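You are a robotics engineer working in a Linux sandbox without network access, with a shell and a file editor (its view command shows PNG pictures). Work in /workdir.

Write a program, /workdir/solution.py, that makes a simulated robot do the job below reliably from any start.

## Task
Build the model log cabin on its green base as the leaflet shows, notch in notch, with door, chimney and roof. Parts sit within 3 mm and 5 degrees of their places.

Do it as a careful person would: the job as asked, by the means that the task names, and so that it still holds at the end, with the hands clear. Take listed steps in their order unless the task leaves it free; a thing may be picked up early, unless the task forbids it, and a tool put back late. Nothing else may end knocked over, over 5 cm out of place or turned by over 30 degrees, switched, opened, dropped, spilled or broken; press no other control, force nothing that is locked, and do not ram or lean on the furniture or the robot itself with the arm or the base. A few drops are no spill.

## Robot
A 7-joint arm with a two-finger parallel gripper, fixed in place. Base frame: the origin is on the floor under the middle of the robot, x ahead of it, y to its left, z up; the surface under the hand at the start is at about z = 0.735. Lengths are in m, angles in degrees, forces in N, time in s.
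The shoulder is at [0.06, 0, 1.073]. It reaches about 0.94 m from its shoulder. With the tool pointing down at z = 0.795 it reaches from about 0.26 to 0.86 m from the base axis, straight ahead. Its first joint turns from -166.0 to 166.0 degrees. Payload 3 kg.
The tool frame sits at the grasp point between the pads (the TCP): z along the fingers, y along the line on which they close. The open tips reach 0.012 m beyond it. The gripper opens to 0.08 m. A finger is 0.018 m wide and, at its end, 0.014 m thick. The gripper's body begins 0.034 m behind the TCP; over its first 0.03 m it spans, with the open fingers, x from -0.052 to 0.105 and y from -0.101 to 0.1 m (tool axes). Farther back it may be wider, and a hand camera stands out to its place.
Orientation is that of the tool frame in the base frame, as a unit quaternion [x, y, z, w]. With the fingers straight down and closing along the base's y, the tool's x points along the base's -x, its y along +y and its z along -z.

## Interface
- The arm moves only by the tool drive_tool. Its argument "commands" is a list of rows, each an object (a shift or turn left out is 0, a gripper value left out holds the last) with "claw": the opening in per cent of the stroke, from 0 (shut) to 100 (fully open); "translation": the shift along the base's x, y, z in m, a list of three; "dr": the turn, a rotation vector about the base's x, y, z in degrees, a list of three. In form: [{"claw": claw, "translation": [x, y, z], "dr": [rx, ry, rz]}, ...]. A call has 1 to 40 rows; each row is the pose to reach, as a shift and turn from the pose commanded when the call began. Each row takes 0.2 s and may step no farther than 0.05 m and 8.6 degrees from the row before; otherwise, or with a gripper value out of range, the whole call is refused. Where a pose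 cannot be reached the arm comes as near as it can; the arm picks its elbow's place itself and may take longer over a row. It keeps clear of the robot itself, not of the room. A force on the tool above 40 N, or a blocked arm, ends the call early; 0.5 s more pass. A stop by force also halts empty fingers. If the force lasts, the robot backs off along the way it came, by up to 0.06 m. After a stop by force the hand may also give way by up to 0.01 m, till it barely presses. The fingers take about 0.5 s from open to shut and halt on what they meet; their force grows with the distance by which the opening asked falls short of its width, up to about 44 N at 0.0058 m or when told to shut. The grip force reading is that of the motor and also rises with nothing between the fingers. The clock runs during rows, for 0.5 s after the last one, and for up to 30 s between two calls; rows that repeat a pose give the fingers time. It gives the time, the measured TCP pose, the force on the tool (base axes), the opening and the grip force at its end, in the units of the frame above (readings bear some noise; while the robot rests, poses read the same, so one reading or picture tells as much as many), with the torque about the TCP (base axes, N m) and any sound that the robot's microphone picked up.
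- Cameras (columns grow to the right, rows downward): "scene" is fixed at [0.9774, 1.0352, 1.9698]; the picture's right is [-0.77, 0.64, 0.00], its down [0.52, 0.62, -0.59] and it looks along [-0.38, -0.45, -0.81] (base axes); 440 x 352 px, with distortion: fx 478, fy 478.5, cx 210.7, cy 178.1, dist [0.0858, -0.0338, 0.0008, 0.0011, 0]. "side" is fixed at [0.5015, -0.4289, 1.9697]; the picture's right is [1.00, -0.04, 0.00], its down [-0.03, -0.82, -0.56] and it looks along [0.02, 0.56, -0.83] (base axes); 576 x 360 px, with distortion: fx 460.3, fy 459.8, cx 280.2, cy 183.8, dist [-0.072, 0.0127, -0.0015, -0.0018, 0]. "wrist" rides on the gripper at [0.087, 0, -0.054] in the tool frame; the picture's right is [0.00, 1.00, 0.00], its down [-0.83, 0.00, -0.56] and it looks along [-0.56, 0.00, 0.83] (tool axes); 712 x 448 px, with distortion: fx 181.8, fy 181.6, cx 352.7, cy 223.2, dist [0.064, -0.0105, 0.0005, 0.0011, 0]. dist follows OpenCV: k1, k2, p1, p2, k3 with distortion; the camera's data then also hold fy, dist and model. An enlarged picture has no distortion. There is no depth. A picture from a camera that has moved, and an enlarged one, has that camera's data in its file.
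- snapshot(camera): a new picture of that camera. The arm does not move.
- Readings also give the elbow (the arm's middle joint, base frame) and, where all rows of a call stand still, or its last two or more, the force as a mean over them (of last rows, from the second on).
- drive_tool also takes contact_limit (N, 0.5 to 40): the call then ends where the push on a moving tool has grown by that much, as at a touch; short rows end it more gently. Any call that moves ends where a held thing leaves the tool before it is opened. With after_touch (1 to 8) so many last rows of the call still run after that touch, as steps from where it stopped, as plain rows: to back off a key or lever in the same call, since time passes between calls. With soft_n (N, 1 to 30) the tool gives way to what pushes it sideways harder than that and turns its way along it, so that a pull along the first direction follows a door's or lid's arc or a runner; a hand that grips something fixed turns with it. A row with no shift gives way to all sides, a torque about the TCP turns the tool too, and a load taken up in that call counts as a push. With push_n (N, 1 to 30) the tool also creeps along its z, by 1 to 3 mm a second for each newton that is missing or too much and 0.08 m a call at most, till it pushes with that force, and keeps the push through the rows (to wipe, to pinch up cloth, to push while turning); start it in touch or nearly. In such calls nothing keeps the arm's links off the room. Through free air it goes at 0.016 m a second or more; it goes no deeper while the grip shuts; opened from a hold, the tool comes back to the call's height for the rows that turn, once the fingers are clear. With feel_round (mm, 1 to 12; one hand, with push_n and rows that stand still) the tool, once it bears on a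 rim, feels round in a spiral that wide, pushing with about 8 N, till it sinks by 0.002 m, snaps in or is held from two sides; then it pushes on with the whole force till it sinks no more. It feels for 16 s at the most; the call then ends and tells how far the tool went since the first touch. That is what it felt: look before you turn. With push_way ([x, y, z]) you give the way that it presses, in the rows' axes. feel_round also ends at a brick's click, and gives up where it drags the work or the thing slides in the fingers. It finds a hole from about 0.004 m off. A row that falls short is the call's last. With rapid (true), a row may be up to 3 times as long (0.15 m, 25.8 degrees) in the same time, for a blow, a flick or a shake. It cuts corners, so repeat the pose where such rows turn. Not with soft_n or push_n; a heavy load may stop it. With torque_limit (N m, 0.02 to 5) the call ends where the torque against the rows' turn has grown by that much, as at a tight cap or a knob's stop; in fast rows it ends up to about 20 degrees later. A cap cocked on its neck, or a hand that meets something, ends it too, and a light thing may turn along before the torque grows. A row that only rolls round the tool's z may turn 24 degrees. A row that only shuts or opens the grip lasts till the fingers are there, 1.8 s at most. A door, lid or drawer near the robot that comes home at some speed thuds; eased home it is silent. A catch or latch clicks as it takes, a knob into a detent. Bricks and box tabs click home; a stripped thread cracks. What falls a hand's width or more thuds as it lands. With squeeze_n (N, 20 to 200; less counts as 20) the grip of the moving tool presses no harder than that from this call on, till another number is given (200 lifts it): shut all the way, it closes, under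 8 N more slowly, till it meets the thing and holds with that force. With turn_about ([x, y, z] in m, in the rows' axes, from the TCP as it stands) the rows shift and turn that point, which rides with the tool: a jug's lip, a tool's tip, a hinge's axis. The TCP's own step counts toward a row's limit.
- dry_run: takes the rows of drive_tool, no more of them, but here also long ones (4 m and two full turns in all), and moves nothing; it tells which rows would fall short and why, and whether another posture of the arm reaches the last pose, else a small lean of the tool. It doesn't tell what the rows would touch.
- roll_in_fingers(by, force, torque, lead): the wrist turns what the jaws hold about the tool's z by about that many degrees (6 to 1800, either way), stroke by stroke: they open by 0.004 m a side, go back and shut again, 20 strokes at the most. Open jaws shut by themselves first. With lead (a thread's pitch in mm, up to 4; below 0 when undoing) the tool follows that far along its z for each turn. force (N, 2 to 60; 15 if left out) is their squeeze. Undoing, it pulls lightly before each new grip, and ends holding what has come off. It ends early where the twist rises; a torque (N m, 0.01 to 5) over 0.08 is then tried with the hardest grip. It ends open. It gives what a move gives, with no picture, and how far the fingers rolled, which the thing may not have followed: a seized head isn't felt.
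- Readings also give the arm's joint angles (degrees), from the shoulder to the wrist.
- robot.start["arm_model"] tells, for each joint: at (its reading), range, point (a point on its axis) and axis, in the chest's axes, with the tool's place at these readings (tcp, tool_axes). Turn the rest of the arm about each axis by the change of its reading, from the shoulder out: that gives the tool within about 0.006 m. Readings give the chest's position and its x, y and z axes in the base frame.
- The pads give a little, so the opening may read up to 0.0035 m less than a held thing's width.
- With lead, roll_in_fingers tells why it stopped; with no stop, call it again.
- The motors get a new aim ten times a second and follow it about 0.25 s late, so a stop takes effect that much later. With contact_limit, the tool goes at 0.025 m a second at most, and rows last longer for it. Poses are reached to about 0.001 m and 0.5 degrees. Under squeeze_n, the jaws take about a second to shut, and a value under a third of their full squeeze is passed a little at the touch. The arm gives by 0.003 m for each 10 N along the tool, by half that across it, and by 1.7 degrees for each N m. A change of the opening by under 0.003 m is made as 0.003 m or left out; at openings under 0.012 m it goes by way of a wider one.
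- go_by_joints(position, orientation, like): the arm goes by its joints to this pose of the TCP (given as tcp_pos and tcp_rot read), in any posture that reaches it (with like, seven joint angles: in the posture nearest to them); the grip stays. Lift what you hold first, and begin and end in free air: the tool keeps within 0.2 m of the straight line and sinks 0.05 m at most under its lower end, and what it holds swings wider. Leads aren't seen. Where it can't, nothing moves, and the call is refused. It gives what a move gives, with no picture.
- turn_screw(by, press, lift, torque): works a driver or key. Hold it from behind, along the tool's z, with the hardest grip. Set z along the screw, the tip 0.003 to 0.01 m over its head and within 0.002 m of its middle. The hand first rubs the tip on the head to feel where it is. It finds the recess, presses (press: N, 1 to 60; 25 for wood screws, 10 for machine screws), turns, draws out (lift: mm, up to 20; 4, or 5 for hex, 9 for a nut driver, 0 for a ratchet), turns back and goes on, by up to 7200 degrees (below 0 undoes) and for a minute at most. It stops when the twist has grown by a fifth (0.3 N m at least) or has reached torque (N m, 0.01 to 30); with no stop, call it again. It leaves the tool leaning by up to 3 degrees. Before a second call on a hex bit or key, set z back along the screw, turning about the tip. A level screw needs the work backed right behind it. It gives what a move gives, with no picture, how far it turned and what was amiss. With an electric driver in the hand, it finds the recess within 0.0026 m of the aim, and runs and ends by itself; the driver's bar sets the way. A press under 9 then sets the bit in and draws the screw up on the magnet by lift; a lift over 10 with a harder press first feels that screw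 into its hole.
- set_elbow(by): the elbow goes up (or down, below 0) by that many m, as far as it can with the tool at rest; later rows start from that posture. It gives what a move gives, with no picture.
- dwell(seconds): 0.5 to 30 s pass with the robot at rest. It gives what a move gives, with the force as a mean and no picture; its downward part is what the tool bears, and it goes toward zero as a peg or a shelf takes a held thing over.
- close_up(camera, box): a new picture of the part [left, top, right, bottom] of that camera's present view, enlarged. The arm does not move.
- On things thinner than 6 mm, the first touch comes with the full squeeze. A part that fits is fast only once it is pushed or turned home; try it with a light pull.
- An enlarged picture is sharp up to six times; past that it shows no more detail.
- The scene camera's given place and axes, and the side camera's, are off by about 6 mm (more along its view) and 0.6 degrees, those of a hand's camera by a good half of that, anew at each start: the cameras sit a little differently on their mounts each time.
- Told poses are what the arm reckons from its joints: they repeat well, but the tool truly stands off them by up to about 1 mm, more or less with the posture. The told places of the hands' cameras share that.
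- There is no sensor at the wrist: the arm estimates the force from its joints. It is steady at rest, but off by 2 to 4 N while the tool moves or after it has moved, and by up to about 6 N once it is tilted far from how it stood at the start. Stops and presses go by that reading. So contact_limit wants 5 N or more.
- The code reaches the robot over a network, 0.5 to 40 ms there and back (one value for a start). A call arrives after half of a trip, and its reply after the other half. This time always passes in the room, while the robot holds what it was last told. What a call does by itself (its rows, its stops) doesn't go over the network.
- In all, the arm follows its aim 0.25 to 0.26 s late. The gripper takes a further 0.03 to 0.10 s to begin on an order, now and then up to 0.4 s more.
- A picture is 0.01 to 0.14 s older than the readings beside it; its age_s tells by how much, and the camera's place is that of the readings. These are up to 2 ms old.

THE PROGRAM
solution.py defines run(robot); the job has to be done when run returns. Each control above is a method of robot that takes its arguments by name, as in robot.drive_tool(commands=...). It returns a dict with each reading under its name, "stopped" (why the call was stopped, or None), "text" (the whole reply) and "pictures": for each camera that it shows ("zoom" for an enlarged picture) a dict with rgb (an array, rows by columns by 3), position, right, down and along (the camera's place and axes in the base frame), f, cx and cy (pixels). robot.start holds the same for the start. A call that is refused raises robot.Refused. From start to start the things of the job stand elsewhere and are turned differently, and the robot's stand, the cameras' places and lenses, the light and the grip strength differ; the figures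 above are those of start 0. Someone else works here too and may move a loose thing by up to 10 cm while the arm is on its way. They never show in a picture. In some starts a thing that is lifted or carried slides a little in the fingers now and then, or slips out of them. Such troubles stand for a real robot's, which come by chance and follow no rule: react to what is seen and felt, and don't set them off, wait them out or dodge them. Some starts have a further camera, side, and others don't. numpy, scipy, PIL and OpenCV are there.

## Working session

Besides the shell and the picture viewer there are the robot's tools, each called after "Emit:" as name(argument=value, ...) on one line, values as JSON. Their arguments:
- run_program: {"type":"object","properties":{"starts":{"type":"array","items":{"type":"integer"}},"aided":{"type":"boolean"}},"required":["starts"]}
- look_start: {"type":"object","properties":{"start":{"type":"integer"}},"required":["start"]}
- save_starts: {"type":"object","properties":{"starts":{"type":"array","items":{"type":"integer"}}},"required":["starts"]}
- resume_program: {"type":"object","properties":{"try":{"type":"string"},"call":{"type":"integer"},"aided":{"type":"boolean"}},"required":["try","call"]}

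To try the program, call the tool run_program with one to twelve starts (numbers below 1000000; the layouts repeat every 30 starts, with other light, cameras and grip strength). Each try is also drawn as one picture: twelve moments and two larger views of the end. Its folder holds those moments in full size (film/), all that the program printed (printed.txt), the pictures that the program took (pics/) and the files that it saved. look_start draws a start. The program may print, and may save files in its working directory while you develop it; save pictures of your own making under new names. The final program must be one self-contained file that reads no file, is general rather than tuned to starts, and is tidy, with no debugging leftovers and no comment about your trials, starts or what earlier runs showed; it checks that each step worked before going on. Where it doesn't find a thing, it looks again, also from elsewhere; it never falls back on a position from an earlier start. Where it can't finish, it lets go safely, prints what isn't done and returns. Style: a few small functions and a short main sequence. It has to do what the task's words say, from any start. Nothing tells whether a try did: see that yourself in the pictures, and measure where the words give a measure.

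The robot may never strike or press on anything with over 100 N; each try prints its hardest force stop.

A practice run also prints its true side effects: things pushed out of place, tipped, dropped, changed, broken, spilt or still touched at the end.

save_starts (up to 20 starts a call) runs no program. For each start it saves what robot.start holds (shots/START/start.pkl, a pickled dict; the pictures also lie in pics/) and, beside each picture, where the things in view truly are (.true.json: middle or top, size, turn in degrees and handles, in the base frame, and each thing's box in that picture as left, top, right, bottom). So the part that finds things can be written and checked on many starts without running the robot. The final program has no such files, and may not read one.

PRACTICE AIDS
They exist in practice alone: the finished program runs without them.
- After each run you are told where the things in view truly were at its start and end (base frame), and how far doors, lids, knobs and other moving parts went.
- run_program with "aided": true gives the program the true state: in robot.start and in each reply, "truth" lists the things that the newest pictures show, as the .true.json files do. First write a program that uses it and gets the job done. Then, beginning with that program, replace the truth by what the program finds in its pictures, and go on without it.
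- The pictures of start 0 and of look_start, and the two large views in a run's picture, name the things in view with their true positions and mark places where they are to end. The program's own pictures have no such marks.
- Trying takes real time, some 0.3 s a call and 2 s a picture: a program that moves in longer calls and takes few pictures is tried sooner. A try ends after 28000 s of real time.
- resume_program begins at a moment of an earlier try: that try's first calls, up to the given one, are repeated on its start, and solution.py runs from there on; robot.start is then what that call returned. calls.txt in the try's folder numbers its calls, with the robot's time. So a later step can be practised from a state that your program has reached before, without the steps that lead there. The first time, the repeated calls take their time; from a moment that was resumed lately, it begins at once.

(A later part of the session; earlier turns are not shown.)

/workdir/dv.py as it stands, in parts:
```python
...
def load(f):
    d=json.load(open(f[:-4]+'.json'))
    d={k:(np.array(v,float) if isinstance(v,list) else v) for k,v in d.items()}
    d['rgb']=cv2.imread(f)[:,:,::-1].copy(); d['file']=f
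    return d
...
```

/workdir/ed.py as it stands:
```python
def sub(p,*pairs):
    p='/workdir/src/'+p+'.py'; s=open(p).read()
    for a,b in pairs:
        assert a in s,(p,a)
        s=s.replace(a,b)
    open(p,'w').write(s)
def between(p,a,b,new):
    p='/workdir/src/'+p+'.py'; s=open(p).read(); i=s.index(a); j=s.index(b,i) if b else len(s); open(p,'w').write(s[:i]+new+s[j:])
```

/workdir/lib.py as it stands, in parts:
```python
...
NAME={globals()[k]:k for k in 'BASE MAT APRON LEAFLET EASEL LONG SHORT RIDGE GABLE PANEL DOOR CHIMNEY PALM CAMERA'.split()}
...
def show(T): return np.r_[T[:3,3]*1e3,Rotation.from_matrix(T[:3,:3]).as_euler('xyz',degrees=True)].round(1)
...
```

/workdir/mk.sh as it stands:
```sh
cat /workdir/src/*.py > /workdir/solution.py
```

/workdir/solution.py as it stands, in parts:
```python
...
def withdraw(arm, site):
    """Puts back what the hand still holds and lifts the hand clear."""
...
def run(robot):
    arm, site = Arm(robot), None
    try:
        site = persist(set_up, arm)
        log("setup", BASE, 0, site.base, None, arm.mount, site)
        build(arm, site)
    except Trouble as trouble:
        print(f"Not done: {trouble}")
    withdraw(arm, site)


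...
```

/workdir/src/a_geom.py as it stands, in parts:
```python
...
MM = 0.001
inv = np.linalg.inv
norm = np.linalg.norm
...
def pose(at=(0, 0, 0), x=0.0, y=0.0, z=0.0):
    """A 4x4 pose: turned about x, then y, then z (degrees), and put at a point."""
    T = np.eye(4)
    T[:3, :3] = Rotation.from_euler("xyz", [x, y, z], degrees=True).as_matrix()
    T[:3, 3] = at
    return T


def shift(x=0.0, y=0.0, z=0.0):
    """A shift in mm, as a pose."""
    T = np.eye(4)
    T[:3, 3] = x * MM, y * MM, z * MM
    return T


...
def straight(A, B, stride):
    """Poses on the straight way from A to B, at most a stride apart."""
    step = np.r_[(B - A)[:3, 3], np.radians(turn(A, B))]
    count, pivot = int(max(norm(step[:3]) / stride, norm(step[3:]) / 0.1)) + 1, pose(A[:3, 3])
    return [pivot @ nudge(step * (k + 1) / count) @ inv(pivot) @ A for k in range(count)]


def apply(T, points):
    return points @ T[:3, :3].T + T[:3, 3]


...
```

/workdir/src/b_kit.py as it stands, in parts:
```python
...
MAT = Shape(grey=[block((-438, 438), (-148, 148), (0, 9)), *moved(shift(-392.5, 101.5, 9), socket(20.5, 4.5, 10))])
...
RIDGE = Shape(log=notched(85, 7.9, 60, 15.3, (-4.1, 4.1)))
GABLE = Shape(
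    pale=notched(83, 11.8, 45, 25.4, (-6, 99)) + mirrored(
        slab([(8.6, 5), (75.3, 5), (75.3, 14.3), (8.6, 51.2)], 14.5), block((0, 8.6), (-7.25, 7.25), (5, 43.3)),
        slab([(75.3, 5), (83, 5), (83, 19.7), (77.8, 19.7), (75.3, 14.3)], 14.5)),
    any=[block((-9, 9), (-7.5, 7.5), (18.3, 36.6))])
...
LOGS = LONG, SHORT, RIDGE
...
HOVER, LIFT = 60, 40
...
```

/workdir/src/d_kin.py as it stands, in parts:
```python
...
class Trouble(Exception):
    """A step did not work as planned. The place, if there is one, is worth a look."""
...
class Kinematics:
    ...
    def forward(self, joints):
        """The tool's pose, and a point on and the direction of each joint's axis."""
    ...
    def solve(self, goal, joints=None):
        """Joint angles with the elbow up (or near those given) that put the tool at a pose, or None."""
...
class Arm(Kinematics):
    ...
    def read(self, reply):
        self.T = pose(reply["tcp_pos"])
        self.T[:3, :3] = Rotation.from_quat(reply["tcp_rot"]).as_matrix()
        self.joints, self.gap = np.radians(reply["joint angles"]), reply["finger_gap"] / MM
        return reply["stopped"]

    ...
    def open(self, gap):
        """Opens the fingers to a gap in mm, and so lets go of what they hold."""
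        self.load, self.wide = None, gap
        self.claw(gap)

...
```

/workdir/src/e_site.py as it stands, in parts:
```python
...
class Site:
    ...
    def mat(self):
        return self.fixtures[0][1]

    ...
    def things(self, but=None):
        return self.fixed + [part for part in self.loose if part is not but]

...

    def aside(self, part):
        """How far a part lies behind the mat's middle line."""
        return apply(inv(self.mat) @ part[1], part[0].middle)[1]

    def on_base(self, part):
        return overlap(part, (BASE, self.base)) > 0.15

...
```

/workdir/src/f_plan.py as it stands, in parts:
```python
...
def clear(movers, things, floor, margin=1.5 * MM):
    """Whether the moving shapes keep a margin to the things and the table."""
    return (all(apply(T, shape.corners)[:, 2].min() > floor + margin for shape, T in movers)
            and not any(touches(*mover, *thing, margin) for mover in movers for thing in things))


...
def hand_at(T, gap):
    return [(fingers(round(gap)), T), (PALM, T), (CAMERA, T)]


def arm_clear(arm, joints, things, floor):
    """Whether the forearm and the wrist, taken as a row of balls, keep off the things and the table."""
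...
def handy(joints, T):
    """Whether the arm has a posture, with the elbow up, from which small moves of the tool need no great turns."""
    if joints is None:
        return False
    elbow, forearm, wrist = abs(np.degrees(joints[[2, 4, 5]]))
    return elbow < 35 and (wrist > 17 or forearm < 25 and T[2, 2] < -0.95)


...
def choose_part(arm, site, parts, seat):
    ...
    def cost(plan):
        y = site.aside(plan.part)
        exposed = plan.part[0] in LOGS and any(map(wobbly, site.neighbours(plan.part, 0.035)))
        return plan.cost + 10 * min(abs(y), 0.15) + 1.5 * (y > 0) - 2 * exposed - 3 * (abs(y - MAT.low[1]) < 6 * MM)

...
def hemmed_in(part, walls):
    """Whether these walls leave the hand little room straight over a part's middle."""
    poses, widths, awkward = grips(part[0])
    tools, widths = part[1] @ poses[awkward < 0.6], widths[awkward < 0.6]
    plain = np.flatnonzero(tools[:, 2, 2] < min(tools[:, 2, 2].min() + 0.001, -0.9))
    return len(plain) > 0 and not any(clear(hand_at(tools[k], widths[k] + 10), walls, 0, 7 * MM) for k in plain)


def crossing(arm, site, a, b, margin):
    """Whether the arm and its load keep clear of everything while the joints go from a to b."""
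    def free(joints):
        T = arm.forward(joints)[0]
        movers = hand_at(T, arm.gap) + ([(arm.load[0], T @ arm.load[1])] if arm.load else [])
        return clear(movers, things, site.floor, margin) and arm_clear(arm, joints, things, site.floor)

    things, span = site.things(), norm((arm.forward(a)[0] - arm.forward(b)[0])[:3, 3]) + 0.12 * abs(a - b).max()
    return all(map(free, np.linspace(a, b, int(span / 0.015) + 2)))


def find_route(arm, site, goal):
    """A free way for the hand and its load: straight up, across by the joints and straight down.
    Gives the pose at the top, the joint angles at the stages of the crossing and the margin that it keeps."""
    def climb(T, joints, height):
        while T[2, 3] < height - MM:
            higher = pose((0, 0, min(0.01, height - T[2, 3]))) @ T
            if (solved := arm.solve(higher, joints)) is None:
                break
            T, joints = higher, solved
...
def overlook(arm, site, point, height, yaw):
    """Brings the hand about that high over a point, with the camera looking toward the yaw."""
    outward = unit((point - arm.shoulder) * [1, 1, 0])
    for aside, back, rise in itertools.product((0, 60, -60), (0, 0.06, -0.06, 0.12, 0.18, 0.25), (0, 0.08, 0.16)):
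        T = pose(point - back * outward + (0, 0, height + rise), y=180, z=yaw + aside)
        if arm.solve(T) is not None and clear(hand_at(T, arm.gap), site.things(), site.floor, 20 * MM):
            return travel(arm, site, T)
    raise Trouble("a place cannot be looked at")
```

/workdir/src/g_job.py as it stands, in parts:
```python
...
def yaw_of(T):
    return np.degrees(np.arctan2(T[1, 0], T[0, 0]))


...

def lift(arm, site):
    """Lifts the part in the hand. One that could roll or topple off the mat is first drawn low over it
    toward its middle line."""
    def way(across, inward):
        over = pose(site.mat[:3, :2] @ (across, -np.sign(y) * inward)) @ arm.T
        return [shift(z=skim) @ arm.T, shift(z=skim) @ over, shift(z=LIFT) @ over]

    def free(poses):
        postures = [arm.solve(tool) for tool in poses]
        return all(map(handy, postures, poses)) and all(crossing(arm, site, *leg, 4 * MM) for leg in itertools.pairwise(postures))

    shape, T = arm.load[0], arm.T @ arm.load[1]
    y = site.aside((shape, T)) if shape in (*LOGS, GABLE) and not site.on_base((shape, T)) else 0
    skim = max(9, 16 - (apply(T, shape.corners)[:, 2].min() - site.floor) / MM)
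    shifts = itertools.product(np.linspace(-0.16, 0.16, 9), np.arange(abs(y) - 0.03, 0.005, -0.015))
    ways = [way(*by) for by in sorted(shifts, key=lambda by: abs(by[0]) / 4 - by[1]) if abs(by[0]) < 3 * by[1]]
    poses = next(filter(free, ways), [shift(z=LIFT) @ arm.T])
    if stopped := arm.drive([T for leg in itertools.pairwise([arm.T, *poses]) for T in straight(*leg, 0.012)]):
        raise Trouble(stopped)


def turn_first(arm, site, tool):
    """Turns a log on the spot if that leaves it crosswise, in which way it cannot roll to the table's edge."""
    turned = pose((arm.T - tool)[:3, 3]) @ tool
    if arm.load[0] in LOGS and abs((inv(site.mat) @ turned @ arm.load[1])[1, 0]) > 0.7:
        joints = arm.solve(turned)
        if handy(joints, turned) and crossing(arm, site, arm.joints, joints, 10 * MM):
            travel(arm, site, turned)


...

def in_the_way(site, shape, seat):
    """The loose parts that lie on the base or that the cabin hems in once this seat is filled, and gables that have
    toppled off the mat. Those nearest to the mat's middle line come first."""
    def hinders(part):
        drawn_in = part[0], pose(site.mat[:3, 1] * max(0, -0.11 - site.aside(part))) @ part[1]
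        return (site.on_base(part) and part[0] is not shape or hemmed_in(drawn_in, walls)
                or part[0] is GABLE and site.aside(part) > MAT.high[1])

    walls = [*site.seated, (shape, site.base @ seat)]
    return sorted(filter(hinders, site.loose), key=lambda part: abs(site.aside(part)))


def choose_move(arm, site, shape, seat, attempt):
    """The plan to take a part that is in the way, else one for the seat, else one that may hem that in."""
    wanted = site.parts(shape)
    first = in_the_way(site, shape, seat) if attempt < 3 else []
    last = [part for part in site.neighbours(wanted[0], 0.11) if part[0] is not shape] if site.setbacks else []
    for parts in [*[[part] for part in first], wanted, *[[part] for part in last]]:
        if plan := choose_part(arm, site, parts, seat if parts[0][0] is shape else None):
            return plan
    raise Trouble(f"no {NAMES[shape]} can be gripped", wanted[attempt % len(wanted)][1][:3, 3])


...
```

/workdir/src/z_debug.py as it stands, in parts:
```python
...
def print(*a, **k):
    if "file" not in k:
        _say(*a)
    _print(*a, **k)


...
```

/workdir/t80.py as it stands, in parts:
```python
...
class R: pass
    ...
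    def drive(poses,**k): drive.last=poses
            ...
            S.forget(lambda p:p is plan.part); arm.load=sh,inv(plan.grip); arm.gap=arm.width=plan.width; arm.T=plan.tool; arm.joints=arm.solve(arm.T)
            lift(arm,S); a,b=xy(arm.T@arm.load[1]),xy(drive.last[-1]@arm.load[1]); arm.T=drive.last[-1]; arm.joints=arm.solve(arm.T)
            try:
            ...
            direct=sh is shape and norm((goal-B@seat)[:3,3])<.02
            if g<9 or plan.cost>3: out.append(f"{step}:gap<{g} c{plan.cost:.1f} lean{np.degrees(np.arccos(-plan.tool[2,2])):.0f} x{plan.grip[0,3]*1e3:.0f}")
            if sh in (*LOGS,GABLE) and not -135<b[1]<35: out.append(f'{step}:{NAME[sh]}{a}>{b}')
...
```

```bash
cd /workdir && python - <<'EOF'
from ed import *
sub('f_plan',("- 2 * exposed - 3 * (abs(y - MAT.low[1]) < 6 * MM)","- 3 * (exposed or abs(y - MAT.low[1]) < 6 * MM)"))
s=open('t80.py').read()
s=s.replace("            lift(arm,S); a,b=","""            if step==int(os.environ.get('ST',-1)):
                print([(NAME[a],xy(b),round(yaw_of(inv(B)@b))) for a,b in S.loose],xy(plan.part[1]),round(yaw_of(inv(B)@plan.part[1])),show(inv(B)@plan.tool))
                for ac in (0,80,-80):
                  for inw in (20,50,80,110,140):
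                    T=shift(z=16)@pose(S.mat[:3,:2]@(ac*MM,-inw*MM))@arm.T; q=arm.solve(T)
                    print(ac,inw,handy(q,T),[NAME[x[0]] for x in S.things() if not clear(hand_at(T,arm.gap),[x],0,4*MM)],[NAME[x[0]] for x in S.things() if not clear([(sh,T@arm.load[1])],[x],0,4*MM)],q is not None and arm_clear(arm,q,S.things(),S.floor),end='; ')
                print()
            lift(arm,S); a,b=""")
open('t80.py','w').write(s)
EOF
ST=9 python t80.py 5 13 | cut -c1-900
```

```text
[('GABLE', [252, 30], 0), ('PANEL', [-442, -85], -80), ('GABLE', [252, 80], 0), ('PANEL', [448, -56], 143), ('DOOR', [-380, 52], 0), ('RIDGE', [-358, -65], -90)] [-300, 166] -128 [-322.7  135.4   -4.7 -164.7  -11.5   48.1]
0 20 True [] [] True; 0 50 True [] ['DOOR'] True; 0 80 True [] ['RIDGE'] True; 0 110 True [] ['RIDGE'] True; 0 140 True [] ['RIDGE'] True; 80 20 True ['EASEL'] ['EASEL'] True; 80 50 True [] ['EASEL'] True; 80 80 True [] ['EASEL'] True; 80 110 False [] [] True; 80 140 False [] [] True; -80 20 False ['DOOR'] [] False; -80 50 True ['DOOR'] [] True; -80 80 True ['MAT', 'DOOR'] ['MAT', 'DOOR'] True; -80 110 True [] ['MAT', 'DOOR'] True; -80 140 True [] ['MAT', 'PANEL', 'DOOR'] True; 
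5 13s [1 RIDGE [-31, -221]->[-358, -65] -90] 2:gap<5 c1.6 lean5 x68 9:LONG[-300, 166]>[-300, 146]
[('GABLE', [252, 30], 0), ('PANEL', [-449, -153], 140), ('GABLE', [252, 80], 0), ('PANEL', [445, -171], 165), ('DOOR', [-380, 52], 0), ('RIDGE', [392, -1], -90)] [-228, 80] 0 [-245.6   79.9   -2.   180.     0.     0. ]
0 20 True [] [] True; 0 50 True [] [] True; 0 80 True [] [] True; 0 110 True [] [] True; 0 140 True [] [] True; 80 20 True ['SHORT', 'LONG'] ['BASE', 'LONG', 'SHORT'] True; 80 50 True ['SHORT', 'LONG'] ['BASE', 'LONG', 'SHORT'] True; 80 80 True ['SHORT'] ['BASE', 'SHORT'] True; 80 110 True ['SHORT'] ['BASE', 'LONG', 'SHORT'] True; 80 140 True ['SHORT'] ['BASE', 'LONG', 'SHORT'] True; -80 20 True [] ['DOOR'] True; -80 50 True [] [] True; -80 80 True [] [] True; -80 110 True [] [] True; -80 140 True [] [] True; 
13 11s 2:gap<5 c1.6 lean5 x-68 [5 RIDGE [12, -160]->[392, -1] -90] 9:LONG[-228, 80]>[-228, 80]
```

```bash
cd /workdir && python - <<'EOF'
s=open('t80.py').read()
s=s.replace("                print()\n","""                print()
                P=[shift(z=9)@arm.T]; P+=[pose(S.mat[:3,:2]@(0,-.05))@P[0]]; P+=[shift(z=31)@P[1]]; Q=[arm.solve(T) for T in P]
                print([handy(q,T) for q,T in zip(Q,P)],np.degrees(Q).round(),[crossing(arm,S,a,b,4*MM) for a,b in itertools.pairwise(Q)])
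""")
open('t80b.py','w').write(s)
EOF
ST=9 python t80b.py 13 | tail -4| cut -c1-300
```

```text
[np.True_, np.True_, np.True_] [[ 69.  69.  -0.  53.  -0.  58. -66.]
 [ 70.  57.  -0.  76.  -0.  47. -65.]
 [ 70.  54.  -0.  77.  -0.  49. -65.]] [False, True]
13 14s 2:gap<5 c1.6 lean5 x-68 [5 RIDGE [12, -160]->[392, -1] -90] 9:LONG[-228, 80]>[-228, 80]
```

```bash
cd /workdir && python - <<'EOF'
from ed import *
between('f_plan','def crossing(arm, site, a, b, margin):','def find_route','''def has_room(arm, site, T, margin):
    """Whether the hand and its load would keep clear of everything at a pose."""
    movers = hand_at(T, arm.gap) + ([(arm.load[0], T @ arm.load[1])] if arm.load else [])
    return clear(movers, site.things(), site.floor, margin)


def crossing(arm, site, a, b, margin):
    """Whether the arm and its load keep clear of everything while the joints go from a to b."""
    span = norm((arm.forward(a)[0] - arm.forward(b)[0])[:3, 3]) + 0.12 * abs(a - b).max()
    return all(has_room(arm, site, arm.forward(joints)[0], margin) and arm_clear(arm, joints, site.things(), site.floor)
               for joints in np.linspace(a, b, int(span / 0.015) + 2))


''')
sub('f_plan',("if arm.solve(T) is not None and clear(hand_at(T, arm.gap), site.things(), site.floor, 20 * MM):","if arm.solve(T) is not None and has_room(arm, site, T, 20 * MM):"))
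between('g_job','def lift(arm, site):','def turn_first','''def lift(arm, site):
    """Lifts the part in the hand. One that could roll or topple off the mat is first drawn low over it
    toward its middle line."""
    def way(across, inward):
        over = pose(site.mat[:3, :2] @ (across, -np.sign(y) * inward)) @ arm.T
        return [shift(z=skim) @ arm.T, shift(z=skim) @ over, shift(z=LIFT) @ over]

    def rows(poses):
        return [T for leg in itertools.pairwise(poses) for T in straight(*leg, 0.012)]

    def free(poses):
        return all(has_room(arm, site, T, 4 * MM) for T in rows(poses)) and all(
            handy(joints := arm.solve(T), T) and arm_clear(arm, joints, site.things(), site.floor) for T in poses[1:])

    shape, T = arm.load[0], arm.T @ arm.load[1]
    y = site.aside((shape, T)) if shape in (*LOGS, GABLE) and not site.on_base((shape, T)) else 0
    skim = max(9, 16 - (apply(T, shape.corners)[:, 2].min() - site.floor) / MM)
    shifts = itertools.product(np.linspace(-0.16, 0.16, 9), np.arange(abs(y) - 0.03, 0.005, -0.015))
    ways = [way(*by) for by in sorted(shifts, key=lambda by: abs(by[0]) / 4 - by[1]) if abs(by[0]) < 3 * by[1]]
    if stopped := arm.drive(rows([arm.T, *next(filter(free, ways), [shift(z=LIFT) @ arm.T])])):
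        raise Trouble(stopped)


''')
EOF
sed -i 's/if g<9 or plan.cost>3/if g<4 or plan.cost>3.5/' t80.py
export OMP_NUM_THREADS=1 OPENBLAS_NUM_THREADS=1; (timeout 560 python t80.py $(seq 0 14) > tmp/a.txt 2>&1 &  timeout 560 python t80.py $(seq 15 29) > tmp/b.txt 2>&1; wait); cat tmp/a.txt tmp/b.txt | sed 's/, /,/g; s/\[[0-9] RIDGE[^>]*>[^ ]* [-0-9]*\]//' | tr '\n' '|'
```

```text
0 13s |1 12s 3:LONG[-68,-226]>[-68,-199] [3 LONG [-68,-226]->[-364,-81] 90] |2 6s  4:LONG[-229,-169]>[-229,-139] 9:LONG[-360,97]>[-360,86]|3 6s 6:RIDGE[-20,-183]>[-20,-183] |4 8s  9:LONG[-313,141]>[-313,116]|5 6s  9:LONG[-300,166]>[-300,146]|6 6s  5:LONG[-187,-226]>[-187,-154]|7 6s  9:LONG[-291,155]>[-291,131]|8 6s 5:RIDGE[-34,-193]>[-34,-139]  9:LONG[-339,178]>[-299,146]|9 8s 9:RIDGE[-40,-166]>[-40,-154] |10 7s 3:RIDGE[-37,-185]>[-37,-139]  8:LONG[-237,-214]>[-237,-154] 9:LONG[-396,151]>[-396,86]|11 7s 14:RIDGE[-124,-221]>[-244,-154]|12 7s 1:RIDGE[23,-236]>[23,-139] |13 7s |14 9s  2:SHORT[262,-197]>[262,-169] 6:gap<9 c3.5 lean0 x66 9:LONG[-425,171]>[-425,171]|15 12s  9:LONG[-395,141]>[-395,131]|16 8s |17 6s |18 6s |19 7s 9:RIDGE[-52,-194]>[-92,-154] |20 7s |21 6s  9:LONG[-322,125]>[-242,56]|22 6s  9:LONG[-330,205]>[-330,116]|23 7s 1:gap<9 c3.8 lean0 x-50  9:gap<9 c3.5 lean0 x-81 9:LONG[-247,121]>[-287,86]|24 8s 5:gap<9 c3.6 lean5 x0  9:LONG[-392,133]>[-392,133]|25 5s 1:LONG[-34,-226]>[-34,-199]  7:SHORT[328,-180]>[328,-169]|26 6s  9:LONG[-390,192]>[-550,86]|27 6s |28 7s 1:gap<9 c3.7 lean5 x-0 |29 12s  8:LONG[-326,135]>[-326,86]|
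```

```bash
cd /workdir && python - <<'EOF'
from ed import *
between('g_job','def in_the_way(site, shape, seat):','def choose_move','''def in_the_way(site, shape, seat):
    """The loose parts that lie on the base or that the cabin hems in once this seat is filled, and gables that have
    toppled off the mat. The ridge pole needs room to be drawn on to the mat as well."""
    def hinders(part):
        y = site.spot(part)[1]
        drawn_in = part[0], pose(site.mat[:3, 1] * max(0, -0.11 - y) * (part[0] is RIDGE)) @ part[1]
        return site.on_base(part) and part[0] is not shape or hemmed_in(drawn_in, walls) or part[0] is GABLE and y > MAT.high[1]

    walls = [*site.seated, (shape, site.base @ seat)]
    return list(filter(hinders, site.loose))


''')
sub('e_site',('''    def aside(self, part):
        """How far a part lies behind the mat's middle line."""
        return apply(inv(self.mat) @ part[1], part[0].middle)[1]
''','''    def spot(self, part):
        """How far a part lies to the right of the mat's middle, and behind it."""
        return apply(inv(self.mat) @ part[1], part[0].middle)[:2]
'''))
sub('f_plan',("y = site.aside(plan.part)","y = site.spot(plan.part)[1]"))
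sub('g_job',("    y = site.aside((shape, T)) if shape in (*LOGS, GABLE) and not site.on_base((shape, T)) else 0\n",
"    x, y = site.spot((shape, T)) if shape in (*LOGS, GABLE) and not site.on_base((shape, T)) else (0, 0)\n"),
("""    shifts = itertools.product(np.linspace(-0.16, 0.16, 9), np.arange(abs(y) - 0.03, 0.005, -0.015))
    ways = [way(*by) for by in sorted(shifts, key=lambda by: abs(by[0]) / 4 - by[1]) if abs(by[0]) < 3 * by[1]]
""","""    shifts = [(across, inward) for across in np.arange(-4, 5) * 0.04 for inward in np.arange(abs(y) - 0.03, 0.005, -0.015)
              if abs(across) < 3 * inward and abs(x + across) <= max(abs(x), 0.36)]
    ways = (way(*by) for by in sorted(shifts, key=lambda by: abs(by[0]) / 4 - by[1]))
"""))
EOF
export OMP_NUM_THREADS=1 OPENBLAS_NUM_THREADS=1; (timeout 560 python t80.py $(seq 0 14) > tmp/a.txt 2>&1 &  timeout 560 python t80.py $(seq 15 29) > tmp/b.txt 2>&1; wait); cat tmp/a.txt tmp/b.txt | sed 's/, /,/g; s/\[[0-9] RIDGE[^>]*>[^ ]* [-0-9]*\]//; s/9:LONG\[-[0-9]*,[0-9]*\]>[^ ]*//' | tr '\n' '|'
```

```text
0 14s |1 9s |2 9s  4:LONG[-229,-169]>[-229,-139] |3 8s 6:RIDGE[-20,-183]>[-20,-183] |4 11s  |5 9s  |6 9s  5:LONG[-187,-226]>[-187,-154]|7 8s  |8 8s 5:RIDGE[-34,-193]>[-34,-139]  |9 12s 9:RIDGE[-40,-166]>[-40,-154] |10 10s 3:RIDGE[-37,-185]>[-37,-139]  8:LONG[-237,-214]>[-237,-154] |11 11s 14:RIDGE[-124,-221]>[-244,-154]|12 10s 1:RIDGE[23,-236]>[23,-139] |13 11s |14 13s  2:SHORT[262,-197]>[262,-169] 6:gap<9 c3.5 lean0 x66 |15 13s  |16 10s |17 8s |18 8s |19 10s 9:RIDGE[-52,-194]>[-92,-154] |20 11s |21 9s  |22 9s  |23 10s 1:gap<9 c3.8 lean0 x-50  9:gap<9 c3.5 lean0 x-81 |24 11s 5:gap<9 c3.6 lean5 x0  |25 9s  7:SHORT[328,-180]>[328,-169]|26 8s  |27 9s |28 11s 1:gap<9 c3.7 lean5 x-0 |29 17s  8:LONG[-326,135]>[-326,86]|
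```

```bash
cd /workdir && python - <<'EOF'
from ed import *
sub('g_job',("""        print(f"Not done: {trouble}")
    withdraw(arm, site)""","""        print(f"Not done: {trouble}")
    finally:
        withdraw(arm, site)"""))
EOF
sh mk.sh && python -c "import ast;ast.parse(open('solution.py').read())"
```

```text
(no output)
```

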